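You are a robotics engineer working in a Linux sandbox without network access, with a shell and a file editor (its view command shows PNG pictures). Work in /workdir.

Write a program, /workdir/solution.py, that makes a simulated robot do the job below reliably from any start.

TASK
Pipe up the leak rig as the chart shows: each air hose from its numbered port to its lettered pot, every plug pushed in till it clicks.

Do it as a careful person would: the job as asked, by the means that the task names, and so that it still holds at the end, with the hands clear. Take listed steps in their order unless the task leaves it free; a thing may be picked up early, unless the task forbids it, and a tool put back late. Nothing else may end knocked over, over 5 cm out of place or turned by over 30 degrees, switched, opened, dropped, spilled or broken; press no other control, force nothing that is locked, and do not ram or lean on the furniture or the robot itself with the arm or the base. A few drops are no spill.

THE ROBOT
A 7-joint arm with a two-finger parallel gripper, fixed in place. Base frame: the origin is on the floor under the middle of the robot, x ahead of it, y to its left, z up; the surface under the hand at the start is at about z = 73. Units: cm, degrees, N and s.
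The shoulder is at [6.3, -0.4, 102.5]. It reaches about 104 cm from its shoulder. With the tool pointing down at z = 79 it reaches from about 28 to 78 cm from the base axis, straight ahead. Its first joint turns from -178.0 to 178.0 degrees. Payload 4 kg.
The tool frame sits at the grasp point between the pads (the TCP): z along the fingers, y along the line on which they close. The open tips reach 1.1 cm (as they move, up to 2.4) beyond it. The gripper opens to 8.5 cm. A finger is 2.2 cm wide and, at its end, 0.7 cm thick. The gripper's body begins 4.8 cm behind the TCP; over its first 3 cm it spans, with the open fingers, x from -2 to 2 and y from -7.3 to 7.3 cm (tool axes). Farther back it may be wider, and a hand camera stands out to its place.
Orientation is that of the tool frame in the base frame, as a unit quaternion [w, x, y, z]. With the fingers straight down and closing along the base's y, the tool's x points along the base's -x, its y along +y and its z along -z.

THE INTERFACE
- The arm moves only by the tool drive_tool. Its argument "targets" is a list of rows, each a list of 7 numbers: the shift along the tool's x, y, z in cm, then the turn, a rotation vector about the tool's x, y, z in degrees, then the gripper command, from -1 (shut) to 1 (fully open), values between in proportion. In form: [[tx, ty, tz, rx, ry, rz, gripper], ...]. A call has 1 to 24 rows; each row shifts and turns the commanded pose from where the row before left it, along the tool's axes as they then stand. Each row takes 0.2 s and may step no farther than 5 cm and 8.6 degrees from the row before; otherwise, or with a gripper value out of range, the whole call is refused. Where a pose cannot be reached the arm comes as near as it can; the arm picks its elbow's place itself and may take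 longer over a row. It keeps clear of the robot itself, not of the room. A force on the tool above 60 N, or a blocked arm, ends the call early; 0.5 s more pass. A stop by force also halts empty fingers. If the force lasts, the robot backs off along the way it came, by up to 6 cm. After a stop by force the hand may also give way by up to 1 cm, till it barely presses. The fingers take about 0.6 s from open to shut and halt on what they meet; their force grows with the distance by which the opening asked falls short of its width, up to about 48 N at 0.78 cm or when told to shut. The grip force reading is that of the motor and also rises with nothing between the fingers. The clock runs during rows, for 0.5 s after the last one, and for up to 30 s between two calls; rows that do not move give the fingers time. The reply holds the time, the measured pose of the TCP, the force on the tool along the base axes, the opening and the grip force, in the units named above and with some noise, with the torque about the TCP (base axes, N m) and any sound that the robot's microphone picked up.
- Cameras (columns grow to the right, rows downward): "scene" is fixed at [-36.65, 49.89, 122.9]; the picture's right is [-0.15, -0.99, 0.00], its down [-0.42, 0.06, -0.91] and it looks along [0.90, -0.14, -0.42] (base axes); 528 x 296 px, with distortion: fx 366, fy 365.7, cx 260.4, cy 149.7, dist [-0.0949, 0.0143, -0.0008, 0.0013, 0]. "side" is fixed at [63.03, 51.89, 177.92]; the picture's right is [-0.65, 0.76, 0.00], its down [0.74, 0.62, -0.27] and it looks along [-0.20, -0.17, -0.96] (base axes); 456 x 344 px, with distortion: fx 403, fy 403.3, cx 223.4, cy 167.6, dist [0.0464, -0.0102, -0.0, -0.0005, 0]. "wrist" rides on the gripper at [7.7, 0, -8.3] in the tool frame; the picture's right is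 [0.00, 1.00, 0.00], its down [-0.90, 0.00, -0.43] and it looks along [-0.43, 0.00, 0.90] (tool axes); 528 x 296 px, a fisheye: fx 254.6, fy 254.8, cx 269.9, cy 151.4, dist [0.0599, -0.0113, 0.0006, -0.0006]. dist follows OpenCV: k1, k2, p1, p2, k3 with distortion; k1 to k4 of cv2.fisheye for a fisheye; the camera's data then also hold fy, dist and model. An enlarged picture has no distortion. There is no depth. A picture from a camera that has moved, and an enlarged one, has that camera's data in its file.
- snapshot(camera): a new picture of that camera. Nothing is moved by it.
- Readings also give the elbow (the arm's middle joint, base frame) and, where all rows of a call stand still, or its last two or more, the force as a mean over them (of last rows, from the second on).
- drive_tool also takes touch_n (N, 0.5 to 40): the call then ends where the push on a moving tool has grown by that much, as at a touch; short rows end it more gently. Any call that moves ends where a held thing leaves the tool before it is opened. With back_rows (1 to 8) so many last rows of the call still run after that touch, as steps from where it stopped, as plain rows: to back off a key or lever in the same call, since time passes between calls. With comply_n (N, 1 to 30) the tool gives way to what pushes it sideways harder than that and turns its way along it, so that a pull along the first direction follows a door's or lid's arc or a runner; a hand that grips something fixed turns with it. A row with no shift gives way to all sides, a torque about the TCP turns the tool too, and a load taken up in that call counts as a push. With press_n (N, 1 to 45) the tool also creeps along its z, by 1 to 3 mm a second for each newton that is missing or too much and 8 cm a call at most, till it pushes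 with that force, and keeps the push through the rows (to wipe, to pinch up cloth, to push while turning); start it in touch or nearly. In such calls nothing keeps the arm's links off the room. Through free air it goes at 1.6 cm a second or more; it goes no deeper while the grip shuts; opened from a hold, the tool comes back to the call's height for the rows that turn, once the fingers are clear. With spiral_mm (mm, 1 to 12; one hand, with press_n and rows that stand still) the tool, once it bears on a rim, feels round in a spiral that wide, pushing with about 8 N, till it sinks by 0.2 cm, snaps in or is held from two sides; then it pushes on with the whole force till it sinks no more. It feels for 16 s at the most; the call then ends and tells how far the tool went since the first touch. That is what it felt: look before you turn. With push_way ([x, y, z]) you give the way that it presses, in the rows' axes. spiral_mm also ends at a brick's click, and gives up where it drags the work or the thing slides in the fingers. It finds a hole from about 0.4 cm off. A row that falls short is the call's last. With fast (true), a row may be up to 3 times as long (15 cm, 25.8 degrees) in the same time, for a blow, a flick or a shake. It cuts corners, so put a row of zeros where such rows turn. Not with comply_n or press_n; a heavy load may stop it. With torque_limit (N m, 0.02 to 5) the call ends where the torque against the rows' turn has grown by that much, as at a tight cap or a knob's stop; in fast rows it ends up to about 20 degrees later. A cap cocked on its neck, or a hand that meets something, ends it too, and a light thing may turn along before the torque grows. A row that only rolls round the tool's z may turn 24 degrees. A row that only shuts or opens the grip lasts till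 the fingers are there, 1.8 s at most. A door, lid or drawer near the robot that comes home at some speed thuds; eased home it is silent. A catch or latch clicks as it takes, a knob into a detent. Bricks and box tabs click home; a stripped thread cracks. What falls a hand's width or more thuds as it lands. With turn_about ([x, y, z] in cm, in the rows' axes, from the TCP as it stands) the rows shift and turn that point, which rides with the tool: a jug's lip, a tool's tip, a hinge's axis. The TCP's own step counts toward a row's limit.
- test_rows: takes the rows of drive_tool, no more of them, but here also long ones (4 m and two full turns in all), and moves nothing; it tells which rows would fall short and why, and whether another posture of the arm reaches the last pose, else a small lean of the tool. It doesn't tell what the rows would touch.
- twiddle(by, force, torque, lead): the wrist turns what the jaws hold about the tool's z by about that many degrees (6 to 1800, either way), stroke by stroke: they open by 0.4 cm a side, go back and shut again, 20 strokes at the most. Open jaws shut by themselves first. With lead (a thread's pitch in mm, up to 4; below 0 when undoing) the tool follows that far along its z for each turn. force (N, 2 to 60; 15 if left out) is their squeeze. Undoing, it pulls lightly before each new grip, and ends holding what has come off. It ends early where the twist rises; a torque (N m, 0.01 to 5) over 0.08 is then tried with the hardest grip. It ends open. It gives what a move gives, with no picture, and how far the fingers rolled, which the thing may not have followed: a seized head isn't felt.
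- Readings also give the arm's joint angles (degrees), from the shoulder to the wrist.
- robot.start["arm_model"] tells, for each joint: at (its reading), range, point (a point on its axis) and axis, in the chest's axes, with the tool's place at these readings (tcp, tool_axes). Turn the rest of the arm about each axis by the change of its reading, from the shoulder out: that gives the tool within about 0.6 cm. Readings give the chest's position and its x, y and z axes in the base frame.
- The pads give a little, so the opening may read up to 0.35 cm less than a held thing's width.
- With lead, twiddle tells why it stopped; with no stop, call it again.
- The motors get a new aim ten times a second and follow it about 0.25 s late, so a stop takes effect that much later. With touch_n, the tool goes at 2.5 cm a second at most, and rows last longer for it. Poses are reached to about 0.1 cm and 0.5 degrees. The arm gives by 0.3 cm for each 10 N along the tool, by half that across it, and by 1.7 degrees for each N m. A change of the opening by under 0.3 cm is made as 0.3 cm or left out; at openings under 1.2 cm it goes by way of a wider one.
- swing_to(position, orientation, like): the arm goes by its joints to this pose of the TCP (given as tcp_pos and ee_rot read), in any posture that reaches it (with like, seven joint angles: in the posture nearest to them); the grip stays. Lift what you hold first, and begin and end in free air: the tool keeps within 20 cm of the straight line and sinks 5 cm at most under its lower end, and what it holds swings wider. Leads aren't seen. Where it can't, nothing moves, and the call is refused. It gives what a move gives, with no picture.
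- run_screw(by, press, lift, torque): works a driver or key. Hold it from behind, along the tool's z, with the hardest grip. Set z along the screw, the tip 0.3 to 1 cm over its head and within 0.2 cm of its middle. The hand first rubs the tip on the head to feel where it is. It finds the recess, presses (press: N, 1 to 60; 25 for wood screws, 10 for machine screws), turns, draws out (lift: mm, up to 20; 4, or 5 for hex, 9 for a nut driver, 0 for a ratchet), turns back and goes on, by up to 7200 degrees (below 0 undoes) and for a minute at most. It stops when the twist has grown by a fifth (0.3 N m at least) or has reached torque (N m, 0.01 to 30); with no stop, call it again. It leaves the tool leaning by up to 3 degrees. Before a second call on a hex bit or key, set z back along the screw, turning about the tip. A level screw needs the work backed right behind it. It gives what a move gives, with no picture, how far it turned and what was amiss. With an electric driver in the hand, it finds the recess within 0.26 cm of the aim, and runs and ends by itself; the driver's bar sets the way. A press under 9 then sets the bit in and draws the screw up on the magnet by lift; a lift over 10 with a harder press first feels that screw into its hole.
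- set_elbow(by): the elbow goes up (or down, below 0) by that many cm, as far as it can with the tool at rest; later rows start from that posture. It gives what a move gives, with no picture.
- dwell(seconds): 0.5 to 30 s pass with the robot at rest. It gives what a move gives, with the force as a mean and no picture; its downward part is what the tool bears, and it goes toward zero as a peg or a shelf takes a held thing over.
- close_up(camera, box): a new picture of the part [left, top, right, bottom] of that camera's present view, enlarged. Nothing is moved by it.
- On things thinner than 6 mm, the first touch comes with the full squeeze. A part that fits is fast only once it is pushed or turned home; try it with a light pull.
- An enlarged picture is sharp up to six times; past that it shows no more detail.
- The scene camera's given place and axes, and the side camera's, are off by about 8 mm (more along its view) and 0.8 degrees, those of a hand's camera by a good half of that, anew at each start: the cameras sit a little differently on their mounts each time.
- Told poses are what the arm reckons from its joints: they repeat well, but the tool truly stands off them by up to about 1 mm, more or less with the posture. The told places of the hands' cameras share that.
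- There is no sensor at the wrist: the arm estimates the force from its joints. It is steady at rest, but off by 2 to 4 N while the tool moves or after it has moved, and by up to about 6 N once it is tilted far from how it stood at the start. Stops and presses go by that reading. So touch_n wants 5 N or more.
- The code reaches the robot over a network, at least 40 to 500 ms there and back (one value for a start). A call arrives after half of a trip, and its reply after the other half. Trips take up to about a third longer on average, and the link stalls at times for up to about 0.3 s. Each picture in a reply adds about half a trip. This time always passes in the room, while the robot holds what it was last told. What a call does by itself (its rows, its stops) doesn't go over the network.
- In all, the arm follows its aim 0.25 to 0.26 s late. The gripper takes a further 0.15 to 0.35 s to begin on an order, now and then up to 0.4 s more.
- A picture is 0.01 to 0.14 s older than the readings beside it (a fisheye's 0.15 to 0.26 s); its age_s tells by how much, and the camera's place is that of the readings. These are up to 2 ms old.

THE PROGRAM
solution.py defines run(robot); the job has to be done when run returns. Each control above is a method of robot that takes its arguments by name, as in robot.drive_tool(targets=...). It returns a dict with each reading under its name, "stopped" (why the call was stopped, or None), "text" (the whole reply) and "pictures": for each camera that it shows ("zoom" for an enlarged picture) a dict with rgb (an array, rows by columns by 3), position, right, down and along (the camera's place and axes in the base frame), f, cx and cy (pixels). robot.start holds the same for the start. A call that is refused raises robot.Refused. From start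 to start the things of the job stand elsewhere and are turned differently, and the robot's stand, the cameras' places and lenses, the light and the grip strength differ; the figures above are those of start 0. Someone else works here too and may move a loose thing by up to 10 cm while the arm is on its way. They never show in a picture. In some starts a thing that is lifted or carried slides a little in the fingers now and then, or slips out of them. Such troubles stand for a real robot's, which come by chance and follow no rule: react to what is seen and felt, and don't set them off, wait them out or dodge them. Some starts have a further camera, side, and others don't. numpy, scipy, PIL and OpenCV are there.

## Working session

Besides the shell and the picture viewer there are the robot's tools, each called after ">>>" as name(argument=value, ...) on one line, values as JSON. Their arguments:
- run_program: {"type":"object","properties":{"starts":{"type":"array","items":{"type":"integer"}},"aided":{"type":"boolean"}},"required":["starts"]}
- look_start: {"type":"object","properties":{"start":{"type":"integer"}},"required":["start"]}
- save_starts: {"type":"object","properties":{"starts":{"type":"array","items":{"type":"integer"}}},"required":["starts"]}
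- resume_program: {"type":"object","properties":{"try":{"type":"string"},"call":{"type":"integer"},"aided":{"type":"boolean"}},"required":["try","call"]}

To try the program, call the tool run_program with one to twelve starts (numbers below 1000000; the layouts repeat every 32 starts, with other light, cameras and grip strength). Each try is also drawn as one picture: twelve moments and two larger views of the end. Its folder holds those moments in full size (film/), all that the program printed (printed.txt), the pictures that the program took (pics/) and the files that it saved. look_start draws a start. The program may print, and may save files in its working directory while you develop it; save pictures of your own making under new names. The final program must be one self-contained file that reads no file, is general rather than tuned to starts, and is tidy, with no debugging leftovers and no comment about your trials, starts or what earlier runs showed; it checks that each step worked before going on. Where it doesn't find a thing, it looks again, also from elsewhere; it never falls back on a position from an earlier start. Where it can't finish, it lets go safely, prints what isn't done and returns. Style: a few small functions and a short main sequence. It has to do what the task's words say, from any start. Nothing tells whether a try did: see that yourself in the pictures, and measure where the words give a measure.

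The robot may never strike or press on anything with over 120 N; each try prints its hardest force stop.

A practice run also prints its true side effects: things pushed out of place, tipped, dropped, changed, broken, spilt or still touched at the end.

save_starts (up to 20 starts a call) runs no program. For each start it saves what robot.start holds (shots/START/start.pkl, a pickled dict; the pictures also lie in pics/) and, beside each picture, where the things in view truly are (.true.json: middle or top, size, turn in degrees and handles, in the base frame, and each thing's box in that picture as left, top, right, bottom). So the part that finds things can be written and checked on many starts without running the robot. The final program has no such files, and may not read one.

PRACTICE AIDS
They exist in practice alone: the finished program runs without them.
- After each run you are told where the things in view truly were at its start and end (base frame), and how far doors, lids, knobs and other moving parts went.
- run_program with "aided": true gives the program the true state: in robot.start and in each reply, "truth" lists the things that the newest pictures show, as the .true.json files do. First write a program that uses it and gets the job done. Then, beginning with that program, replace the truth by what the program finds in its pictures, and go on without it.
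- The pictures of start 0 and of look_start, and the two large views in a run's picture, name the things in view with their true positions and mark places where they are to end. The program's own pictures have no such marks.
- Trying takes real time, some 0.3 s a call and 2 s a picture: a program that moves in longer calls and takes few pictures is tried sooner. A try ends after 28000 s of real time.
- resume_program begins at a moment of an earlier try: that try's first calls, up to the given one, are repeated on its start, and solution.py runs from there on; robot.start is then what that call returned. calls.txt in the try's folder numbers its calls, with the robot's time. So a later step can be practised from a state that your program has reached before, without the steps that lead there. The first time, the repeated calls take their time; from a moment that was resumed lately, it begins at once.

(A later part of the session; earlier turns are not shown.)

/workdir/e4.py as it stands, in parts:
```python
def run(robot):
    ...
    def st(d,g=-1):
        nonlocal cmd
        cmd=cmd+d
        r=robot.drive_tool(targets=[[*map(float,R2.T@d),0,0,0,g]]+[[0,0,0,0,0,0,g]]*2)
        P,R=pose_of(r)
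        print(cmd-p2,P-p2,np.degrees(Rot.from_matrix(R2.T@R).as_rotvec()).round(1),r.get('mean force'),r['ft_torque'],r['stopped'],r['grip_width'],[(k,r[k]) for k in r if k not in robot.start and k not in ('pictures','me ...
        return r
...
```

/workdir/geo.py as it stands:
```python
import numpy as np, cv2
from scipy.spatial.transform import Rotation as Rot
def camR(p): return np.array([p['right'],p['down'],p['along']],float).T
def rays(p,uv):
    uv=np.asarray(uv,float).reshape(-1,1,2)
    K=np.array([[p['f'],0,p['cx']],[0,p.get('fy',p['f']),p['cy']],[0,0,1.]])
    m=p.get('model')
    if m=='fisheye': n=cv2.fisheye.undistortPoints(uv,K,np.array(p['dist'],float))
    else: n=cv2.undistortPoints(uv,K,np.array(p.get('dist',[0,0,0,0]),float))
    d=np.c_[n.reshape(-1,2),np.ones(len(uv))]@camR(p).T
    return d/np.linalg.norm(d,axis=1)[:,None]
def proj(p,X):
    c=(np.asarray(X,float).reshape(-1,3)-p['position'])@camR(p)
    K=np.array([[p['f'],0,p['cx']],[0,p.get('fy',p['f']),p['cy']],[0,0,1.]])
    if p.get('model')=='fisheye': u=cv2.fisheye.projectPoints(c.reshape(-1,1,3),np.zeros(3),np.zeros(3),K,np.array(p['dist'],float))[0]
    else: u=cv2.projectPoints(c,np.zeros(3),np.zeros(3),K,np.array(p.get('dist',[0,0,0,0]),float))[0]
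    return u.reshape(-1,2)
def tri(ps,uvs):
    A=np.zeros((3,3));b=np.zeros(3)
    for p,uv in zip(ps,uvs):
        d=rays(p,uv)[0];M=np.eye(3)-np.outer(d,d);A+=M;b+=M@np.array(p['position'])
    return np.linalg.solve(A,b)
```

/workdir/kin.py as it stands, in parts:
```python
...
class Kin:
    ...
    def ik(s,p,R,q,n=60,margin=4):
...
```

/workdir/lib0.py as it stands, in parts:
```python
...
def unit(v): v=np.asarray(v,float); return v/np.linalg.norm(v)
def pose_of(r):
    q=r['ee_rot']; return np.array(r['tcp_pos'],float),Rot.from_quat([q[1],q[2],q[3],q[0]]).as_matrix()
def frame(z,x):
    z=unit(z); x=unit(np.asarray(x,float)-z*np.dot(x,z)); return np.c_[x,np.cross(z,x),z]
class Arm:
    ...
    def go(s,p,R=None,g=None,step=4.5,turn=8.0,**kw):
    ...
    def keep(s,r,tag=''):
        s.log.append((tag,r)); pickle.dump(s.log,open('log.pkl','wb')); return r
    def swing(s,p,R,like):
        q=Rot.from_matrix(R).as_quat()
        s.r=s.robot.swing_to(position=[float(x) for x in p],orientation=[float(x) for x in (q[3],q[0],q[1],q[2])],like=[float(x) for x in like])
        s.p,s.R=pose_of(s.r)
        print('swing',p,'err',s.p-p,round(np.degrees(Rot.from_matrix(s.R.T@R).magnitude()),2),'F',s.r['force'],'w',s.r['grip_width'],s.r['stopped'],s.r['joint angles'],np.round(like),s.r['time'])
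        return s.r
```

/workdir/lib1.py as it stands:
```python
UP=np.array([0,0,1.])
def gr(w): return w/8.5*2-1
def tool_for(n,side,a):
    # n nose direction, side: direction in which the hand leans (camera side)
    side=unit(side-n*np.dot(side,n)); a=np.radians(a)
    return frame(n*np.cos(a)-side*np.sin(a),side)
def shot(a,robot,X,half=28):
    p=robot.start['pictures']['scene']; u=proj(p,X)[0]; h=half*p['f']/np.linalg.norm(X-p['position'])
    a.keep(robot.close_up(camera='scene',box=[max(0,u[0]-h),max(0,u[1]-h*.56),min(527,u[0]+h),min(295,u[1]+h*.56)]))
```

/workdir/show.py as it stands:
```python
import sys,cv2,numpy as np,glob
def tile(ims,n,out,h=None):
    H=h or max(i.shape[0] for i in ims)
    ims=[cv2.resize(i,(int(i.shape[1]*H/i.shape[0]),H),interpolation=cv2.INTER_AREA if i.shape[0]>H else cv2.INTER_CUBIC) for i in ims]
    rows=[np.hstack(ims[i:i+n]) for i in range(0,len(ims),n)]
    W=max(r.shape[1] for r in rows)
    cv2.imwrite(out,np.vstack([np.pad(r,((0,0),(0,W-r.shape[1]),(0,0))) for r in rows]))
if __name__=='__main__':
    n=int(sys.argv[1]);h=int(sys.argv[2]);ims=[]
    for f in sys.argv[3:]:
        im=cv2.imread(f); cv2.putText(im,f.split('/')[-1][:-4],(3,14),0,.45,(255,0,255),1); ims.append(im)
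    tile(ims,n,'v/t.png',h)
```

```bash
cd /workdir; cat runs/009_start0/printed.txt | cut -c1-200 | head -32; python3 show.py 2 300 $(ls runs/009_start0/pics/*zoom.png | tail -4)
```

```text
go [32.884 44.134 81.509] err [-0.044  0.076  0.101] 0.35 F [-1.1, 2.2, -1.4] w 1.48 None [61.9, 35.7, -4.5, 125.1, -44.9, -19.4, -152.6] None
[0.  0.  1.1] [-0.064  0.036  1.131] [-0.1  0.4  0.1] [-0.28, 0.08, -1.63] [0.25, -0.23, 0.01] None 1.48 []
[0.  0.  0.8] [0.006 0.016 0.871] [0.  0.3 0.1] [0.38, 0.07, -0.79] [1.0, 0.35, 0.45] None 1.48 []
[ 0.02 -0.    0.55] [-0.054 -0.004  0.771] [-0.4 -0.1  0.4] [-0.05, -0.77, 0.3] [0.46, -0.12, -0.06] None 1.48 []
[ 0.027 -0.026  0.3  ] [-0.054 -0.024  0.711] [-0.3 -0.2  0.3] [0.39, -1.76, 4.33] [0.4, 0.07, 0.07] None 1.48 []
[ 0.047 -0.081  0.05 ] [-0.044 -0.014  0.601] [-0.4 -0.2  0.2] [-2.95, -1.99, 7.64] [0.35, -0.18, -0.03] None 1.48 []
[-0.033 -0.143 -0.2  ] [-0.064 -0.024  0.581] [-0.4 -0.5  0.3] [-1.56, -2.41, 10.0] [0.44, -0.15, 0.06] None 1.48 []
[-0.072 -0.218 -0.45 ] [-0.074 -0.034  0.361] [-0.4 -0.7  0.3] [-2.01, -1.05, 11.43] [0.35, -0.27, 0.06] None 1.48 []
[-0.124 -0.252 -0.7  ] [-0.084 -0.034  0.351] [-0.4 -0.9  0.3] [-2.98, -2.02, 14.77] [0.32, -0.24, 0.06] None 1.48 []
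[-0.205 -0.315 -0.95 ] [-0.114 -0.034  0.281] [-0.3 -1.2  0.2] [-2.55, -2.01, 17.34] [0.46, -0.3, 0.1] None 1.48 []
[-0.273 -0.377 -1.2  ] [-0.124 -0.044  0.261] [-0.3 -1.5  0.3] [-2.82, -2.64, 21.4] [0.36, -0.46, -0.02] None 1.48 []
[-0.349 -0.459 -1.45 ] [-0.114 -0.064  0.131] [-0.3 -1.8  0.4] [-1.49, -1.79, 23.72] [0.36, -0.46, 0.03] None 1.48 []
[-0.385 -0.515 -1.7  ] [-0.124 -0.074  0.121] [-0.3 -2.   0.4] [-1.91, -2.37, 27.77] [0.47, -0.45, 0.1] None 1.48 []
[-0.434 -0.589 -1.95 ] [-0.124 -0.074  0.101] [-0.2 -2.3  0.4] [-1.78, -3.57, 30.81] [0.44, -0.47, 0.06] None 1.48 []
[{'name': 'hose plug', 'centre': [33.9, 45.2, 78.5], 'size': [1.5, 1.5, 4.6], 'yaw': -133.0, 'tilt': 2, 'foot_top_z': [76.2, 80.9]}]
[-0.124 -0.074  0.101] [-0.044  0.016  0.171] [-0.1 -0.1  0.3] [1.33, 2.08, -1.95] [0.17, -0.35, -0.16] None 1.48 []
[-0.124 -0.074  0.101] [-0.164 -0.074  0.171] [-0.1 -0.1  0.3] [-0.32, 0.91, -2.02] [0.25, -0.14, -0.07] None 3.04 []
[0.053 0.103 3.401] [0.036 0.146 3.451] [-0.2 -0.1  0.2] [-0.98, 0.42, -1.72] [0.23, -0.2, -0.17] None 3.04 []
[0.053 0.103 3.401] [0.046 0.126 3.431] [-0.2 -0.1  0.2] [-0.78, 0.87, -2.57] [0.24, -0.25, -0.16] None 0.88 []
[{'name': 'hose plug', 'centre': [33.9, 45.3, 78.5], 'size': [1.5, 1.5, 4.6], 'yaw': -133.0, 'tilt': 0, 'foot_top_z': [76.2, 80.8]}]
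[0.038 0.126 3.001] [0.046 0.136 2.991] [-0.1 -0.1  0.3] [-2.57, -1.22, -1.57] [0.41, -0.45, -0.02] None 0.88 []
[-0.031  0.087  2.601] [-0.094  0.096  2.641] [-0.2 -0.1  0.2] [-0.64, -0.4, -1.8] [0.3, -0.16, 0.04] None 0.88 []
[-0.042  0.073  2.201] [-0.074  0.126  2.361] [-0.1 -0.2  0.2] [-2.36, -0.6, 0.26] [0.21, -0.45, 0.06] None 0.88 []
[-0.104  0.053  1.801] [-0.044  0.086  2.311] [-0.1 -0.5  0.2] [-2.49, -1.9, 7.02] [0.12, -0.5, 0.02] None 0.88 []
[-0.17  -0.007  1.401] [-0.044  0.066  2.271] [ 0.  -0.7  0.4] [-1.65, -2.46, 12.9] [0.21, -0.26, 0.03] None 0.92 []
[-0.212 -0.083  1.001] [-0.054  0.056  2.221] [-0.  -1.1  0.4] [-1.56, -3.19, 17.88] [0.35, -0.39, 0.04] None 0.96 []
[-0.25  -0.181  0.601] [-0.004  0.066  2.171] [-0.1 -1.6  0.3] [-1.91, -3.68, 23.28] [0.33, -0.45, 0.04] None 1.04 []
[-0.299 -0.294  0.201] [-0.004  0.066  2.091] [-0.  -2.   0.5] [-1.47, -4.51, 29.64] [0.28, -0.41, -0.02] None 1.08 []
[-0.335 -0.432 -0.199] [-0.084 -0.034  1.891] [-0.4 -2.2  0.2] [-2.14, -3.65, 33.14] [0.39, -0.36, 0.0] None 1.24 []
[-0.39  -0.543 -0.599] [-0.094 -0.044  1.881] [-0.4 -2.6  0.2] [-1.91, -3.78, 37.38] [0.45, -0.43, 0.01] None 1.24 []
[-0.439 -0.659 -0.999] [-0.104 -0.034  1.861] [-0.3 -3.1  0.3] [-3.41, -4.51, 43.11] [0.57, -0.49, -0.01] None 1.24 []
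[-0.533 -0.797 -1.399] [-0.344 -0.254  1.581] [-0.2 -2.7  0.3] [-11.13, -11.7, 54.36] [0.22, -0.11, -0.01] stopped in row 3: the force on the tool passed its limit at 69 N (the readings are from after
```

View /workdir/v/t.png

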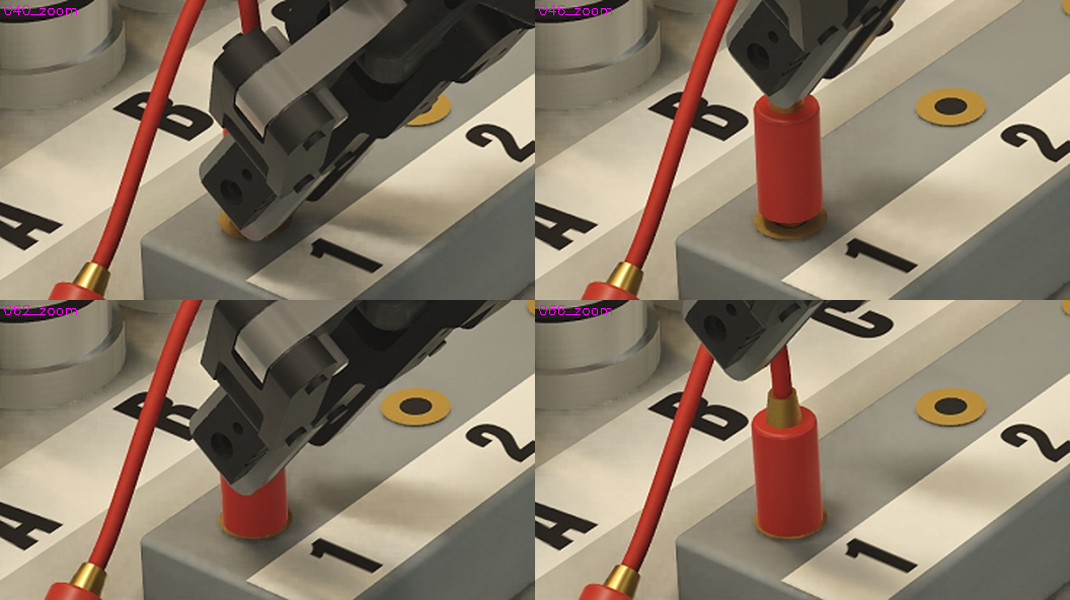

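```bash
cd /workdir; cat runs/009_start0/printed.txt | sed -n '32,34p' | cut -c1-900; cat runs/009_start0/calls.txt | sed -n '28,54p' | tr '\n' ';'; python3 - <<'E'
s=open('e4.py').read()
s=s.replace("""[(k,r[k]) for k in r if k not in robot.start and k not in ('pictures','mean force')])""","""[(k,r[k]) for k in r if k not in robot.start and k not in ('pictures','mean force')],[(t['centre'],t['tilt']) for t in r['truth'] if t['name']=='hose plug'][:1])""")
open('e4.py','w').write(s)
E
cat > e5.py <<'E'
def run(robot):
    a=Arm(robot); a.g=-1
    v=unit([1,1,0])
    R2=tool_for(-UP,-v,35)
    p2=np.array([32.884,44.134,79.909])
    a.go(p2+UP*1.6,R2)
    cmd=p2+UP*1.6; Rc=R2.copy()
    def st(d,g=-1,rv=np.zeros(3)):
        nonlocal cmd,Rc
        cmd=cmd+d
        r=robot.drive_tool(targets=[[*map(float,Rc.T@d),*map(float,rv),g]]+[[0,0,0,0,0,0,g]]*2)
        Rc=Rc@Rot.from_rotvec(np.radians(rv)).as_matrix()
        P,R=pose_of(r)
        print((cmd-p2).round(2),(P-p2).round(2),np.degrees(Rot.from_matrix(R2.T@R).as_rotvec()).round(1),r.get('mean force'),r['ft_torque'],r['stopped'],r['grip_width'],[(k,r[k]) for k in r if k not in robot.start and k not in ('pictures','mean force')],[(t['centre'],t['tilt']) for t in r['truth'] if t['name']=='hose plug'][:1])
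        return r
    F0=np.array(st(-UP*0.5)['mean force'])
    r=st(-UP*0.3)
    def lat(r): 
        F=np.array(r['mean force'])-F0; return np.array([F[0],F[1],0])*0.04
    def rot(r): return np.degrees(Rot.from_matrix(pose_of(r)[1].T@R2).as_rotvec())
    for i in range(22):
        r=st(-UP*0.2+lat(r),rv=rot(r))
        if r['stopped'] or r['mean force'][2]-F0[2]>45: break
    a.keep(robot.close_up(camera='wrist',box=[230,100,310,230]))
E
cat geo.py lib0.py lib1.py e5.py > solution.py
```

```text
[-0.533 -0.797 -1.399] [-0.344 -0.254  1.581] [-0.2 -2.7  0.3] [-11.13, -11.7, 54.36] [0.22, -0.11, -0.01] stopped in row 3: the force on the tool passed its limit at 69 N (the readings are from after the stop); the commanded pose is now the measured one 0.76 [('heard', 'snap'), ('stops so far', '1, the hardest at 69 N'), ('stopped in row 3', 'the force on the tool passed its limit at 69 N (the readings are from after the stop); the commanded pose is now the measured one')]
[{'name': 'hose plug', 'centre': [33.9, 45.3, 78.1], 'size': [1.5, 1.5, 4.6], 'yaw': -133.0, 'tilt': 1, 'foot_top_z': [75.8, 80.4]}]
[-0.344 -0.254  1.581] [-0.084  0.296  4.341] [-0.3 -2.8  0.4] None [0.49, -0.3, -0.17] stopped in row 2: the held thing left the tool; the commanded pose is now the measured one 0.84 [('stops so far', '1, the hardest at 69 N'), ('stopped in row 2', 'the held thing left the tool; the commanded pose is now the measured one')]
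28 44.8 s drive_tool;29 46.2 s drive_tool;30 47.5 s drive_tool;31 48.9 s drive_tool;32 49.1 s close_up;33 50.5 s drive_tool;34 52.3 s drive_tool;35 53.7 s drive_tool;36 55.4 s drive_tool;37 55.7 s close_up;38 57.2 s drive_tool;39 58.5 s drive_tool;40 59.9 s drive_tool;41 61.2 s drive_tool;42 62.6 s drive_tool;43 64.0 s drive_tool;44 65.3 s drive_tool;45 66.6 s drive_tool;46 68.5 s drive_tool;47 69.8 s drive_tool;48 71.2 s drive_tool;49 72.4 s drive_tool;50 72.6 s close_up;51 73.7 s drive_tool;52 75.0 s drive_tool;53 75.3 s close_up;54 76.7 s drive_tool;
```

>>> resume_program(try="runs/005_start0", call=17, aided=true)

```text
start 0: the program ran to its end; ended at 63 s after 25 calls; force stops 0; side effects: lr red hose a is still touched; picture: runs/010_start0/film.png
truly, at the start (base frame, cm): air hose middle [21.2, 58.3, 73.3]; hose plug middle [24.6, 49.2, 73.7], turned 48.0 degrees; hose plug middle [28.2, 51.6, 73.7], turned 57.0 degrees; air hose middle [65.4, 17.0, 73.3]; hose plug middle [56.2, 20.2, 73.7], turned -134.0 degrees; hose plug middle [58.5, 23.9, 73.7], turned 91.0 degrees; air hose middle [23.5, 65.1, 73.3]; hose plug middle [29.4, 57.5, 73.7], turned 83.0 degrees; hose plug middle [32.2, 60.9, 73.7], turned -158.0 degrees; air hose middle [81.0, 27.7, 73.3]; hose plug middle [71.6, 30.0, 73.7], turned -169.0 degrees; hose plug middle [73.6, 33.9, 73.7], turned 75.0 degrees; air hose middle [30.7, 70.4, 73.3]; hose plug middle [35.8, 62.2, 73.7], turned 83.0 degrees; hose plug middle [38.9, 65.3, 73.7], turned 162.0 degrees
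truly, at the end (base frame, cm): air hose middle [39.3, 46.5, 82.2]; hose plug middle [33.9, 45.3, 78.1], turned -126.0 degrees; hose plug middle [32.9, 50.0, 74.5], turned -120.0 degrees; air hose middle [65.4, 17.0, 73.3]; hose plug middle [56.2, 20.2, 73.7], turned -134.0 degrees; hose plug middle [58.5, 23.9, 73.7], turned 91.0 degrees; air hose middle [23.5, 65.1, 73.3]; hose plug middle [29.4, 57.5, 73.7], turned 83.0 degrees; hose plug middle [32.2, 60.9, 73.7], turned -158.0 degrees; air hose middle [81.0, 27.7, 73.3]; hose plug middle [71.6, 30.0, 73.7], turned -169.0 degrees; hose plug middle [73.6, 33.9, 73.7], turned 75.0 degrees; air hose middle [30.7, 70.4, 73.3]; hose plug middle [35.8, 62.2, 73.7], turned 83.0 degrees; hose plug middle [38.9, 65.3, 73.7], turned 162.0 degrees; hose chart middle [55.4, 74.0, 86.3], turned -29.0 degrees
0)]
[-0.08 -0.08 -0.  ] [-0.04  0.03  0.63] [-0.1 -0.2 -0.1] [-0.47, -0.77, 7.16] [0.39, -0.43, 0.11] None 1.48 [] [([33.9, 45.3, 79.0], 0)]
[-0.08 -0.1  -0.2 ] [-0.03  0.04  0.41] [-0.1 -0.2 -0.1] [-0.83, -1.69, 8.38] [0.47, -0.45, 0.17] None 1.48 [] [([33.9, 45.3, 78.7], 0)]
[-0.1  -0.15 -0.4 ] [-0.04  0.02  0.4 ] [-0.1 -0.3 -0. ] [-1.22, -1.73, 11.02] [0.45, -0.42, 0.17] None 1.48 [] [([33.9, 45.2, 78.7], 1)]
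[-0.14 -0.21 -0.6 ] [-0.04  0.04  0.38] [-0.  -0.2  0.1] [-1.72, -0.45, 13.77] [0.34, -0.51, 0.12] None 1.48 [] [([33.9, 45.3, 78.7], 0)]
[-0.19 -0.22 -0.8 ] [-0.04  0.04  0.37] [ 0.1 -0.3  0.2] [-2.71, -0.37, 15.73] [0.32, -0.56, 0.07] None 1.48 [] [([33.9, 45.2, 78.7], 0)]
[-0.28 -0.23 -1.  ] [-0.03  0.05  0.32] [ 0.1 -0.   0.2] [-1.21, -0.26, 17.39] [0.32, -0.67, 0.02] None 1.48 [] [([33.9, 45.3, 78.7], 0)]
[-0.32 -0.23 -1.2 ] [-0.06  0.06  0.3 ] [ 0.4 -0.2 -0.2] [0.33, -2.51, 22.01] [0.35, -0.53, 0.15] None 1.48 [] [([33.9, 45.3, 78.6], 1)]
[-0.29 -0.32 -1.4 ] [-0.01  0.02  0.19] [-0.3 -0.1  0.1] [-0.37, -1.92, 22.6] [0.42, -0.59, 0.02] None 1.48 [] [([33.9, 45.2, 78.5], 0)]
[-0.29 -0.38 -1.6 ] [-0.02  0.03  0.19] [-0.  -0.2  0. ] [-1.25, -2.27, 25.82] [0.53, -0.61, 0.06] None 1.48 [] [([33.9, 45.3, 78.5], 0)]
[-0.33 -0.46 -1.8 ] [-0.03  0.02  0.18] [-0.1 -0.3 -0. ] [-0.71, -2.49, 28.53] [0.59, -0.59, 0.1] None 1.48 [] [([33.9, 45.2, 78.5], 0)]
[-0.34 -0.55 -2.  ] [-0.02  0.04  0.17] [-0.  -0.2  0. ] [-2.16, -2.61, 31.99] [0.64, -0.65, 0.06] None 1.48 [] [([33.9, 45.3, 78.5], 0)]
[-0.41 -0.65 -2.2 ] [-0.03  0.02  0.17] [-0.1 -0.4 -0. ] [-2.41, -1.09, 32.26] [0.68, -0.77, 0.03] None 1.48 [] [([33.9, 45.3, 78.5], 0)]
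[-0.49 -0.68 -2.4 ] [-0.02  0.06 -0.24] [ 0.3 -0.  -0.1] [-1.33, 1.08, 30.66] [0.59, -0.85, -0.04] None 1.48 [('heard', 'snap')] [([33.9, 45.3, 78.1], 0)]
[-0.53 -0.63 -2.6 ] [-0.02  0.06 -0.25] [-0.   0.1  0. ] [-1.01, -0.55, 33.76] [0.55, -0.94, -0.08] None 1.48 [] [([33.9, 45.3, 78.1], 0)]
[-0.56 -0.64 -2.8 ] [-0.02  0.06 -0.25] [0.  0.1 0.1] [-1.7, -1.49, 37.83] [0.48, -0.92, -0.08] None 1.48 [] [([33.9, 45.3, 78.1], 0)]
[-0.61 -0.69 -3.  ] [-0.02  0.05 -0.28] [-0.1 -0.4 -0. ] [-2.35, -2.82, 40.68] [0.55, -0.91, -0.15] None 1.48 [] [([33.9, 45.3, 78.1], 0)]
[-0.69 -0.79 -3.2 ] [-0.03  0.05 -0.29] [-0.  -0.6  0.1] [-1.32, -1.44, 42.38] [0.69, -1.02, -0.01] None 1.48 [] [([33.9, 45.3, 78.1], 0)]
[-0.73 -0.84 -3.4 ] [-0.01  0.05 -0.28] [-0.2 -0.2 -0.1] [-1.2, -1.99, 47.19] [0.48, -0.92, -0.09] None 1.48 [] [([33.9, 45.3, 78.1], 0)]
```

```bash
cd /workdir; cat runs/010_start0/printed.txt | cut -c1-200 | head -14
```

```text
go [32.884 44.134 81.509] err [-0.044  0.076  0.001] 0.45 F [-1.4, 2.0, -1.6] w 1.48 None [61.8, 35.9, -4.6, 125.1, -44.8, -19.5, -152.7] None
[0.  0.  1.1] [-0.02 -0.01  1.19] [-0.1  0.4  0.1] [-0.37, -0.25, -2.17] [0.34, -0.19, -0.01] None 1.48 [] [([33.9, 45.2, 79.5], 1)]
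[0.  0.  0.8] [-0.01  0.04  0.86] [-0.2  0.3  0.1] [0.39, 0.92, -1.13] [0.15, -0.24, -0.03] None 1.48 [] [([33.9, 45.3, 79.2], 0)]
[0.03 0.05 0.6 ] [-0.04  0.04  0.8 ] [ 0.1 -0.1 -0.2] [-0.28, -1.14, 1.19] [0.43, -0.21, 0.08] None 1.48 [] [([33.9, 45.3, 79.1], 0)]
[0.03 0.01 0.4 ] [-0.03  0.03  0.73] [-0.2 -0.1  0.1] [-1.2, -2.48, 4.04] [0.51, -0.19, 0.16] None 1.48 [] [([33.9, 45.3, 79.1], 0)]
[ 0.   -0.08  0.2 ] [-0.06  0.04  0.67] [ 0.3 -0.2  0.3] [-2.4, -0.18, 5.11] [0.44, -0.53, -0.01] None 1.48 [] [([33.9, 45.3, 79.0], 0)]
[-0.08 -0.08 -0.  ] [-0.04  0.03  0.63] [-0.1 -0.2 -0.1] [-0.47, -0.77, 7.16] [0.39, -0.43, 0.11] None 1.48 [] [([33.9, 45.3, 79.0], 0)]
[-0.08 -0.1  -0.2 ] [-0.03  0.04  0.41] [-0.1 -0.2 -0.1] [-0.83, -1.69, 8.38] [0.47, -0.45, 0.17] None 1.48 [] [([33.9, 45.3, 78.7], 0)]
[-0.1  -0.15 -0.4 ] [-0.04  0.02  0.4 ] [-0.1 -0.3 -0. ] [-1.22, -1.73, 11.02] [0.45, -0.42, 0.17] None 1.48 [] [([33.9, 45.2, 78.7], 1)]
[-0.14 -0.21 -0.6 ] [-0.04  0.04  0.38] [-0.  -0.2  0.1] [-1.72, -0.45, 13.77] [0.34, -0.51, 0.12] None 1.48 [] [([33.9, 45.3, 78.7], 0)]
[-0.19 -0.22 -0.8 ] [-0.04  0.04  0.37] [ 0.1 -0.3  0.2] [-2.71, -0.37, 15.73] [0.32, -0.56, 0.07] None 1.48 [] [([33.9, 45.2, 78.7], 0)]
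[-0.28 -0.23 -1.  ] [-0.03  0.05  0.32] [ 0.1 -0.   0.2] [-1.21, -0.26, 17.39] [0.32, -0.67, 0.02] None 1.48 [] [([33.9, 45.3, 78.7], 0)]
[-0.32 -0.23 -1.2 ] [-0.06  0.06  0.3 ] [ 0.4 -0.2 -0.2] [0.33, -2.51, 22.01] [0.35, -0.53, 0.15] None 1.48 [] [([33.9, 45.3, 78.6], 1)]
[-0.29 -0.32 -1.4 ] [-0.01  0.02  0.19] [-0.3 -0.1  0.1] [-0.37, -1.92, 22.6] [0.42, -0.59, 0.02] None 1.48 [] [([33.9, 45.2, 78.5], 0)]
```

```bash
cd /workdir; cat > e6.py <<'E'
def run(robot):
    a=Arm(robot); a.g=-1
    K=Kin(robot.start)
    u=unit([1,-1,0]); v=unit([1,1,0]); G=np.array([-0.7,0,1.6])
    X=np.array([38,41,95.])
    def tr(r): print([(t['centre'],t.get('tilt'),t.get('corners')) for t in r['truth']][:3])
    def hop(X,R):
        p=X-R@G; q=K.ik(p,R,a.r['joint angles'])
        if q is None: print('no ik'); return
        a.swing(p,R,q)
    for az in [0,30,60,90,60,30,0,-30,-60,-90]:
        sd=Rot.from_rotvec(UP*np.radians(az)).apply(-v)
        hop(X,tool_for(-UP,sd,35))
        if az in(0,90,-90):
            robot.dwell(seconds=2); shot(a,robot,X,25); tr(a.keep(robot.snapshot(camera='side')))
    for t in [30,60,90]:
        n=Rot.from_rotvec(-v*np.radians(t)).apply(-UP)
        hop(X+UP*t/15,tool_for(n,-u+UP*t/30,35))
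    robot.dwell(seconds=2); shot(a,robot,X,25); tr(a.keep(robot.snapshot(camera='side')))
E
cat geo.py lib0.py lib1.py <(tail -n +2 kin.py) e6.py > solution.py
```

```text
(no output)
```

>>> resume_program(try="runs/005_start0", call=14, aided=true)

```text
start 0: the program crashed; ended at 34 s after 2 calls; force stops 0; side effects: lr red hose a is still touched; picture: runs/011_start0/film.png
truly, at the start (base frame, cm): air hose middle [21.2, 58.3, 73.3]; hose plug middle [24.6, 49.2, 73.7], turned 48.0 degrees; hose plug middle [28.2, 51.6, 73.7], turned 57.0 degrees; air hose middle [65.4, 17.0, 73.3]; hose plug middle [56.2, 20.2, 73.7], turned -134.0 degrees; hose plug middle [58.5, 23.9, 73.7], turned 91.0 degrees; air hose middle [23.5, 65.1, 73.3]; hose plug middle [29.4, 57.5, 73.7], turned 83.0 degrees; hose plug middle [32.2, 60.9, 73.7], turned -158.0 degrees; air hose middle [81.0, 27.7, 73.3]; hose plug middle [71.6, 30.0, 73.7], turned -169.0 degrees; hose plug middle [73.6, 33.9, 73.7], turned 75.0 degrees; air hose middle [30.7, 70.4, 73.3]; hose plug middle [35.8, 62.2, 73.7], turned 83.0 degrees; hose plug middle [38.9, 65.3, 73.7], turned 162.0 degrees
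truly, at the end (base frame, cm): air hose middle [44.0, 41.9, 90.8]; hose plug middle [38.0, 41.1, 94.3], turned -134.0 degrees; hose plug middle [42.3, 41.1, 76.1], turned -76.0 degrees; air hose middle [65.4, 17.0, 73.3]; hose plug middle [56.2, 20.2, 73.7], turned -134.0 degrees; hose plug middle [58.5, 23.9, 73.7], turned 91.0 degrees; air hose middle [23.5, 65.1, 73.3]; hose plug middle [29.4, 57.5, 73.7], turned 83.0 degrees; hose plug middle [32.2, 60.9, 73.7], turned -158.0 degrees; air hose middle [81.0, 27.7, 73.3]; hose plug middle [71.6, 30.0, 73.7], turned -169.0 degrees; hose plug middle [73.6, 33.9, 73.7], turned 75.0 degrees; air hose middle [30.7, 70.4, 73.3]; hose plug middle [35.8, 62.2, 73.7], turned 83.0 degrees; hose plug middle [38.9, 65.3, 73.7], turned 162.0 degrees; hose chart middle [55.4, 74.0, 86.3], turned -29.0 degrees
swing [36.946 39.946 95.909] err [-0.066  0.044 -0.029] 0.18 F [-1.3, 2.0, -2.8] w 1.48 None [95.2, 18.2, 49.2, 121.2, -41.1, 14.7, -149.8] [  95.   18.   49.  121.  -42.   15. -149.] 31.3
Traceback (most recent call last):
  File "solution.py", line 107, in run
    robot.dwell(seconds=2); shot(a,robot,X,25); tr(a.keep(robot.snapshot(camera='side')))
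                            ~~~~^^^^^^^^^^^^^^
  File "solution.py", line 65, in shot
    p=robot.start['pictures']['scene']; u=proj(p,X)[0]; h=half*p['f']/np.linalg.norm(X-p['position'])
      ~~~~~~~~~~~~~~~~~~~~~~~^^^^^^^^^
KeyError: 'scene'
```

```bash
cd /workdir; cat runs/011_start0/printed.txt | cut -c1-250 | head -12;  python3 show.py 3 300 $(ls runs/011_start0/pics/*zoom.png | tail -5)
```

```text
swing [36.946 39.946 95.909] err [-0.066  0.044 -0.029] 0.18 F [-1.3, 2.0, -2.8] w 1.48 None [95.2, 18.2, 49.2, 121.2, -41.1, 14.7, -149.8] [  95.   18.   49.  121.  -42.   15. -149.] 31.3
Traceback (most recent call last):
  File "solution.py", line 107, in run
    robot.dwell(seconds=2); shot(a,robot,X,25); tr(a.keep(robot.snapshot(camera='side')))
                            ~~~~^^^^^^^^^^^^^^
  File "solution.py", line 65, in shot
    p=robot.start['pictures']['scene']; u=proj(p,X)[0]; h=half*p['f']/np.linalg.norm(X-p['position'])
Traceback (most recent call last):
  File "/workdir/show.py", line 12, in <module>
    tile(ims,n,'v/t.png',h)
    ~~~~^^^^^^^^^^^^^^^^^^^
  File "/workdir/show.py", line 6, in tile
    W=max(r.shape[1] for r in rows)
ValueError: max() iterable argument is empty
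```

View /workdir/v/t.png

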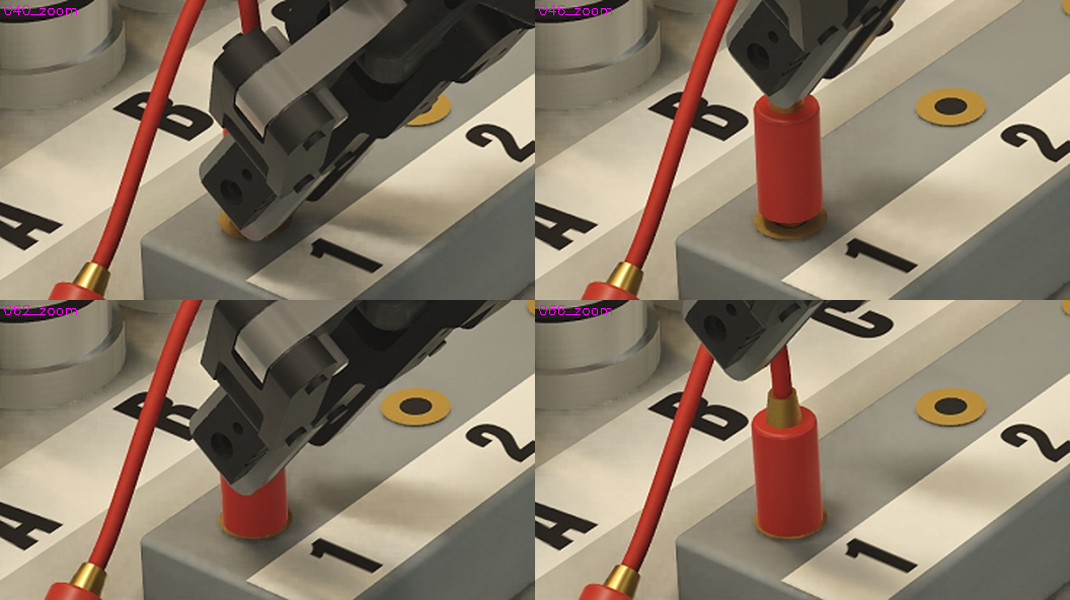

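```bash
cd /workdir; sed -i "s/    a=Arm(robot); a.g=-1/    a=Arm(robot); a.g=-1; robot.start['pictures']=robot.snapshot(camera='scene')['pictures']/; s/X=np.array(\[38,41,95.\])/X=np.array([42,42,100.])/; s/shot(a,robot,X,25)/shot(a,robot,X-UP*8,35)/" e6.py; cat geo.py lib0.py lib1.py <(tail -n +2 kin.py) e6.py > solution.py; rm v/t.png
```

```text
(no output)
```

>>> resume_program(try="runs/005_start0", call=14, aided=true)

```text
start 0: the program crashed; ended at 59 s after 18 calls; force stops 0; side effects: lr red hose a is still touched; picture: runs/012_start0/film.png
truly, at the start (base frame, cm): air hose middle [21.2, 58.3, 73.3]; hose plug middle [24.6, 49.2, 73.7], turned 48.0 degrees; hose plug middle [28.2, 51.6, 73.7], turned 57.0 degrees; air hose middle [65.4, 17.0, 73.3]; hose plug middle [56.2, 20.2, 73.7], turned -134.0 degrees; hose plug middle [58.5, 23.9, 73.7], turned 91.0 degrees; air hose middle [23.5, 65.1, 73.3]; hose plug middle [29.4, 57.5, 73.7], turned 83.0 degrees; hose plug middle [32.2, 60.9, 73.7], turned -158.0 degrees; air hose middle [81.0, 27.7, 73.3]; hose plug middle [71.6, 30.0, 73.7], turned -169.0 degrees; hose plug middle [73.6, 33.9, 73.7], turned 75.0 degrees; air hose middle [30.7, 70.4, 73.3]; hose plug middle [35.8, 62.2, 73.7], turned 83.0 degrees; hose plug middle [38.9, 65.3, 73.7], turned 162.0 degrees
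truly, at the end (base frame, cm): air hose middle [46.9, 43.4, 93.6]; hose plug middle [42.1, 42.0, 99.3], turned -126.0 degrees; hose plug middle [46.3, 42.2, 77.8], turned -58.0 degrees; air hose middle [65.4, 17.0, 73.3]; hose plug middle [56.2, 20.2, 73.7], turned -134.0 degrees; hose plug middle [58.5, 23.9, 73.7], turned 91.0 degrees; air hose middle [23.5, 65.1, 73.3]; hose plug middle [29.4, 57.5, 73.7], turned 83.0 degrees; hose plug middle [32.2, 60.9, 73.7], turned -158.0 degrees; air hose middle [81.0, 27.7, 73.3]; hose plug middle [71.6, 30.0, 73.7], turned -169.0 degrees; hose plug middle [73.6, 33.9, 73.7], turned 75.0 degrees; air hose middle [30.7, 70.4, 73.3]; hose plug middle [35.8, 62.2, 73.7], turned 83.0 degrees; hose plug middle [38.9, 65.3, 73.7], turned 162.0 degrees; hose chart middle [55.4, 74.0, 86.3], turned -29.0 degrees
), ([46.2, 40.4, 78.5], 8, None)]
swing [ 41.614  40.56  100.909] err [-0.044 -0.03  -0.039] 0.15 F [0.5, 0.1, -1.9] w 1.48 None [61.6, 17.9, 31.9, 106.0, -51.3, 42.4, -103.8] [  63.   18.   34.  106.  -52.   43. -103.] 38.8
swing [ 42.386  40.56  100.909] err [-0.026 -0.04  -0.029] 0.21 F [0.2, -2.0, -0.8] w 1.48 None [46.1, 27.6, 25.0, 90.3, -50.7, 67.7, -77.6] [ 47.  28.  26.  90. -51.  68. -77.] 41.1
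swing [ 43.054  40.946 100.909] err [0.016 0.014 0.011] 0.24 F [-0.6, -0.2, -1.2] w 1.48 None [38.8, 40.2, 18.4, 66.6, -44.1, 90.5, -62.3] [ 39.  40.  19.  67. -44.  91. -62.] 43.3
[([40.7, 46.9, 93.7], None, [[41.9, 42.1, 101.6], [39.3, 49.7, 93.7], [39.2, 49.7, 94.7], [41.9, 42.1, 101.6]]), ([42.0, 42.1, 99.4], 2, None), ([41.8, 46.2, 77.9], 6, None)]
swing [ 42.386  40.56  100.909] err [-0.036  0.04   0.021] 0.22 F [-0.8, -1.6, -0.8] w 1.48 None [45.3, 27.4, 23.5, 90.0, -49.9, 67.3, -78.1] [ 45.  28.  24.  90. -50.  68. -78.] 49.0
swing [ 41.614  40.56  100.909] err [-0.024 -0.03   0.061] 0.15 F [-0.9, -0.6, -1.8] w 1.48 None [59.3, 17.5, 29.0, 105.7, -50.0, 41.9, -105.0] [  60.   18.   29.  106.  -50.   42. -105.] 51.4
swing [ 40.946  40.946 100.909] err [ 0.054 -0.006 -0.029] 0.11 F [-0.6, -0.6, -1.4] w 1.48 None [89.0, 16.5, 47.6, 110.8, -28.1, 24.8, -159.2] [  89.   16.   47.  111.  -27.   25. -160.] 55.1
[([46.9, 43.4, 93.6], None, [[49.7, 44.8, 93.5], [49.7, 44.9, 94.6], [42.1, 42.1, 101.5], [42.1, 42.1, 101.5]]), ([42.1, 42.0, 99.3], 2, None), ([46.3, 42.2, 77.8], 6, None)]
Traceback (most recent call last):
  File "solution.py", line 105, in run
    hop(X,tool_for(-UP,sd,35))
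    ~~~^^^^^^^^^^^^^^^^^^^^^^^
  File "solution.py", line 102, in hop
    a.swing(p,R,q)
    ~~~~~~~^^^^^^^
  File "solution.py", line 54, in swing
    s.r=s.robot.swing_to(position=[float(x) for x in p],orientation=[float(x) for x in (q[3],q[0],q[1],q[2])],like=[float(x) for x in like])
        ~~~~~~~~~~~~~~~~^^^^^^^^^^^^^^^^^^^^^^^^^^^^^^^^^^^^^^^^^^^^^^^^^^^^^^^^^^^^^^^^^^^^^^^^^^^^^^^^^^^^^^^^^^^^^^^^^^^^^^^^^^^^^^^^^^^^
Refused: it found no way there; nothing moved
```

```bash
cd /workdir; cat runs/012_start0/printed.txt | cut -c1-250 | head -6;  python3 show.py 2 400 $(ls runs/012_start0/pics/*zoom.png | tail -5)
```

```text
swing [ 40.946  40.946 100.909] err [ 0.004 -0.036  0.001] 0.28 F [-1.2, 0.7, -3.8] w 1.48 None [96.1, 18.7, 57.5, 111.3, -36.8, 26.6, -151.4] [  96.   19.   58.  111.  -37.   27. -151.] 32.0
[([47.1, 42.6, 94.0], None, [[50.0, 43.8, 93.4], [50.0, 44.1, 95.5], [42.1, 42.1, 101.5], [42.1, 42.1, 101.5]]), ([42.0, 42.0, 99.3], 2, None), ([46.2, 40.4, 78.5], 8, None)]
swing [ 41.614  40.56  100.909] err [-0.044 -0.03  -0.039] 0.15 F [0.5, 0.1, -1.9] w 1.48 None [61.6, 17.9, 31.9, 106.0, -51.3, 42.4, -103.8] [  63.   18.   34.  106.  -52.   43. -103.] 38.8
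swing [ 42.386  40.56  100.909] err [-0.026 -0.04  -0.029] 0.21 F [0.2, -2.0, -0.8] w 1.48 None [46.1, 27.6, 25.0, 90.3, -50.7, 67.7, -77.6] [ 47.  28.  26.  90. -51.  68. -77.] 41.1
swing [ 43.054  40.946 100.909] err [0.016 0.014 0.011] 0.24 F [-0.6, -0.2, -1.2] w 1.48 None [38.8, 40.2, 18.4, 66.6, -44.1, 90.5, -62.3] [ 39.  40.  19.  67. -44.  91. -62.] 43.3
[([40.7, 46.9, 93.7], None, [[41.9, 42.1, 101.6], [39.3, 49.7, 93.7], [39.2, 49.7, 94.7], [41.9, 42.1, 101.6]]), ([42.0, 42.1, 99.4], 2, None), ([41.8, 46.2, 77.9], 6, None)]
```

View /workdir/v/t.png

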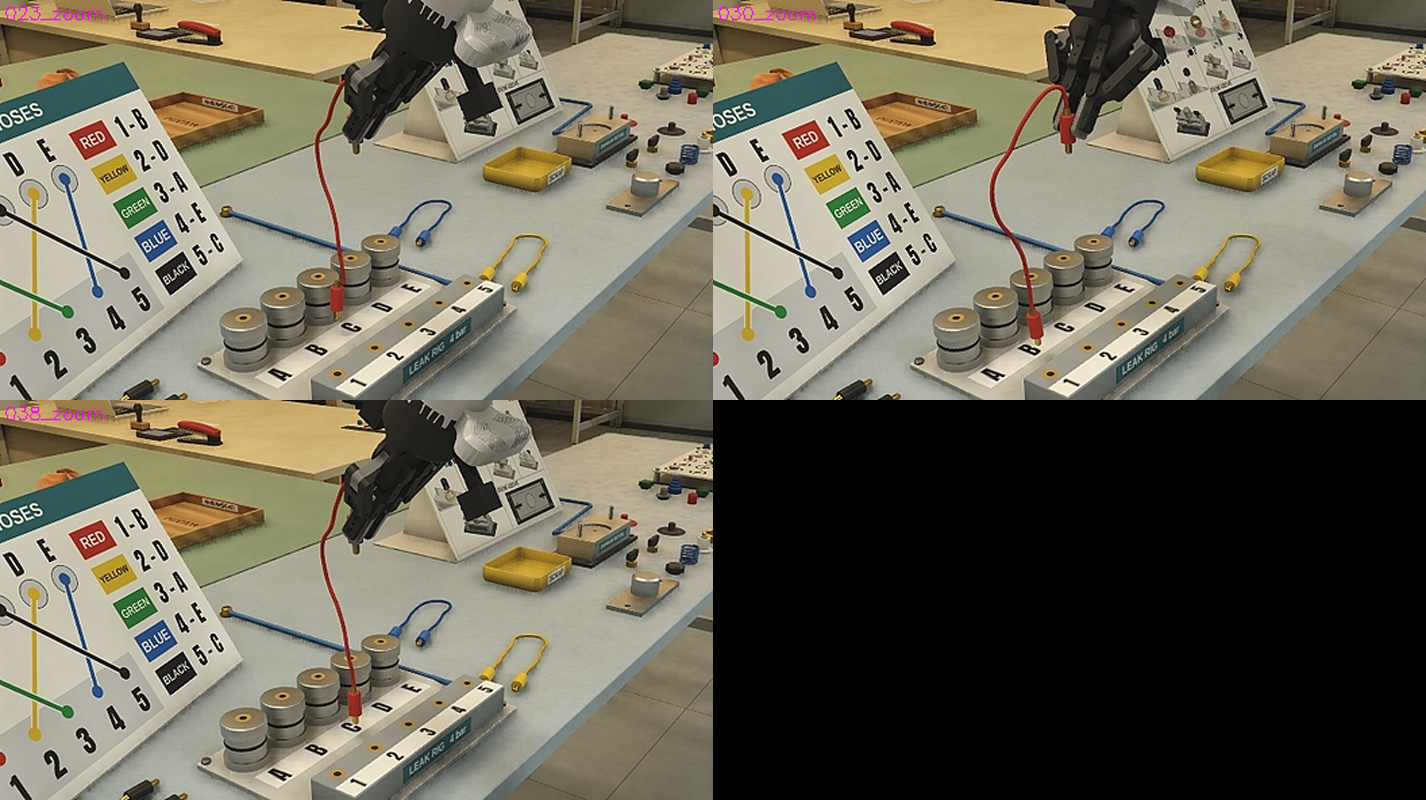

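```bash
cd /workdir; ls -l --time-style=full-iso runs/009_start0 runs/012_start0 | grep -E "solution|printed|film.png|log"; cat > e7.py <<'E'
import time
def run(robot):
    a=Arm(robot); K=Kin(robot.start); t0=time.time()
    u=unit([1,-1,0]); v=unit([1,1,0])
    def view(X,d,dist,x,half=110):
        # camera looks along d at X
        C=frame(d,x); R=C@Rot.from_euler('y',25.5,degrees=True).as_matrix()
        p=X-unit(d)*dist-R@np.array([7.7,0,-8.3])
        q=K.ik(p,R,a.r['joint angles'])
        if q is None or abs(q[6])>170: q=K.ik(p,R,[45,30,0,90,0,60,0])
        if q is None: print('no ik'); return
        try: a.swing(p,R,q)
        except robot.Refused as e: print(e,q); return
        t1=time.time()
        r=robot.close_up(camera='wrist',box=[270-half,151-half,270+half,151+half]); r['arm']=a.r; a.keep(r)
        print('t',time.time()-t0,time.time()-t1,a.r['time'])
    c=np.array([46.8,41.3,78.])
    view(c,-UP+v*.5,38,-v,130); view(c,-UP+u*.5,38,-v,130); view(c,-UP-u*.4,38,-v,130); view(c,-UP,38,-u,130); view(c,-UP+v*.4,38,-u,130); view(c,-UP+v*.5,38,v,130); view(c,-UP+v*.9+u*.2,38,v,130)
    ch=np.array([55.4,74,86.])
    view(ch,np.array([.3,.8,-.6]),45,UP,140); view(ch,np.array([.6,.6,-.6]),45,UP,140);view(ch,np.array([.0,.8,-.7]),45,UP,140)
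    for X in [np.array([26.4,50.4,73.75]),np.array([35.8,62.2,73.75]),np.array([56.2,20.2,73.75])]:
        view(X,-UP,20,v,50); view(X,-UP+v*.6,20,v,50)
E
cat geo.py lib0.py lib1.py <(tail -n +2 kin.py) e7.py > solution.py
```

```text
-rw-r--r-- 1 agent agent 1450999 1970-01-01 00:00:00.000000000 +0000 film.png
-rw-r--r-- 1 agent agent 1887597 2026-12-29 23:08:06.966070677 +0000 log.pkl
-rw-r--r-- 1 agent agent    6727 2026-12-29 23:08:32.189831388 +0000 printed.txt
-rw-r--r-- 1 agent agent    5103 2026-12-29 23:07:14.232097688 +0000 solution.py
-rw-r--r-- 1 agent agent 1395056 1970-01-01 00:00:00.000000000 +0000 film.png
-rw-r--r-- 1 agent agent 2836815 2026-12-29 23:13:33.253308825 +0000 log.pkl
-rw-r--r-- 1 agent agent    2833 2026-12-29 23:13:33.646921647 +0000 printed.txt
-rw-r--r-- 1 agent agent    5964 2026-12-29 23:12:38.921422274 +0000 solution.py
```

>>> run_program(starts=[0], aided=true)

```text
start 0: the program ran to its end; ended at 54 s after 22 calls; force stops 0; side effects: none; picture: runs/013_start0/film.png
truly, at the start (base frame, cm): air hose middle [21.2, 58.3, 73.3]; hose plug middle [24.6, 49.2, 73.7], turned 48.0 degrees; hose plug middle [28.2, 51.6, 73.7], turned 57.0 degrees; air hose middle [65.4, 17.0, 73.3]; hose plug middle [56.2, 20.2, 73.7], turned -134.0 degrees; hose plug middle [58.5, 23.9, 73.7], turned 91.0 degrees; air hose middle [23.5, 65.1, 73.3]; hose plug middle [29.4, 57.5, 73.7], turned 83.0 degrees; hose plug middle [32.2, 60.9, 73.7], turned -158.0 degrees; air hose middle [81.0, 27.7, 73.3]; hose plug middle [71.6, 30.0, 73.7], turned -169.0 degrees; hose plug middle [73.6, 33.9, 73.7], turned 75.0 degrees; air hose middle [30.7, 70.4, 73.3]; hose plug middle [35.8, 62.2, 73.7], turned 83.0 degrees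; hose plug middle [38.9, 65.3, 73.7], turned 162.0 degrees
truly, at the end (base frame, cm): air hose middle [21.2, 58.3, 73.3]; hose plug middle [24.6, 49.2, 73.7], turned 48.0 degrees; hose plug middle [28.2, 51.6, 73.7], turned 57.0 degrees; air hose middle [65.4, 17.0, 73.3]; hose plug middle [56.2, 20.2, 73.7], turned -134.0 degrees; hose plug middle [58.5, 23.9, 73.7], turned 91.0 degrees; air hose middle [23.5, 65.1, 73.3]; hose plug middle [29.4, 57.5, 73.7], turned 83.0 degrees; hose plug middle [32.2, 60.9, 73.7], turned -158.0 degrees; air hose middle [81.0, 27.7, 73.3]; hose plug middle [71.6, 30.0, 73.7], turned -169.0 degrees; hose plug middle [73.6, 33.9, 73.7], turned 75.0 degrees; air hose middle [30.7, 70.4, 73.3]; hose plug middle [35.8, 62.2, 73.7], turned 83.0 degrees; hose plug middle [38.9, 65.3, 73.7], turned 162.0 degrees; cell cover middle [83.4, -8.5, 74.9], turned -45.0 degrees
836 103.833] err [ 0.044 -0.016 -0.003] 0.1 F [0.7, 1.3, -1.3] w 8.52 None [19.5, 30.9, -44.7, 75.3, 21.7, 81.2, 162.1] [ 20.  31. -44.  75.  22.  81. 162.] 2.5
t 2.086009979248047 0.8023114204406738 2.5
no ik
no ik
swing [ 49.188  38.912 105.194] err [-0.058 -0.032  0.006] 0.34 F [0.9, -2.0, -1.7] w 8.52 None [18.6, 46.0, -29.2, 46.2, -5.2, 93.9, 94.5] [ 19.  46. -28.  46.  -6.  94.  95.] 7.2
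t 5.081977128982544 0.800670862197876 7.2
swing [ 42.046  31.771 103.249] err [ 0.044  0.019 -0.019] 0.13 F [-2.0, -2.2, -0.8] w 8.52 None [-8.3, 22.6, -41.2, 96.9, -19.6, 54.2, 121.0] [ -8.  23. -41.  97. -20.  54. 121.] 10.7
t 7.434319257736206 0.7140545845031738 10.7
no ik
no ik
swing [ 44.893  45.982 102.888] err [-0.023 -0.032  0.022] 0.09 F [-0.2, -0.6, -3.2] w 8.52 None [-11.9, 58.2, -68.7, 126.7, 13.6, -39.8, 46.4] [-12.  59. -70. 127.  12. -39.  49.] 16.8
t 11.254838228225708 1.111842393875122 16.8
swing [ 34.28   52.88  102.985] err [ 0.     0.01  -0.015] 0.23 F [-0.1, 0.6, -2.1] w 8.52 None [37.8, 49.6, -59.2, 128.6, -36.4, -90.4, 43.7] [ 37.  52. -62. 129. -36. -93.  46.] 20.6
t 13.869328498840332 0.7810037136077881 20.6
swing [ 55.4    46.043 105.975] err [ 0.04  -0.003 -0.005] 0.31 F [0.3, -1.6, -2.1] w 8.52 None [-17.3, 77.1, -91.3, 86.5, 28.9, 26.7, 50.7] [-17.  77. -92.  87.  31.  27.  49.] 27.8
t 18.05665111541748 0.8799142837524414 27.8
swing [24.012 48.012 82.944] err [ 0.008 -0.002  0.016] 0.28 F [0.0, 1.9, -2.0] w 8.52 None [75.3, 33.3, -2.9, 115.3, -121.0, -17.5, 93.0] [  75.   33.   -4.  115. -121.  -18.   93.] 36.8
t 22.803351879119873 0.7819254398345947 36.8
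it found no way there; nothing moved [ 143.641   83.6     71.394  140.777 -158.5     41.736   76.988]
swing [33.412 59.812 82.944] err [-0.002 -0.012 -0.014] 0.24 F [-2.2, 0.1, -0.9] w 8.52 None [60.4, 47.3, -17.2, 85.8, -133.7, -32.5, 119.0] [  60.   47.  -18.   86. -133.  -33.  118.] 39.7
t 24.75261664390564 0.6627702713012695 39.7
it found no way there; nothing moved [ 122.544   76.294   66.24   118.569 -158.217   33.016   89.235]
swing [53.812 17.812 82.944] err [ 0.018 -0.002 -0.004] 0.24 F [-2.1, 1.2, -0.7] w 8.52 None [-20.1, 43.9, -48.4, 114.4, -115.9, -20.0, 153.7] [ -21.   45.  -50.  114. -114.  -21.  152.] 44.9
t 27.890195608139038 0.7916035652160645 44.9
swing [50.808 14.808 79.896] err [ 0.012 -0.018 -0.016] 0.2 F [-0.3, 0.8, -2.8] w 8.52 None [-31.5, 60.1, -31.9, 138.5, 31.9, -46.5, 37.5] [-32.  60. -33. 139.  31. -46.  38.] 53.6
t 32.86283850669861 0.8107092380523682 53.6
```

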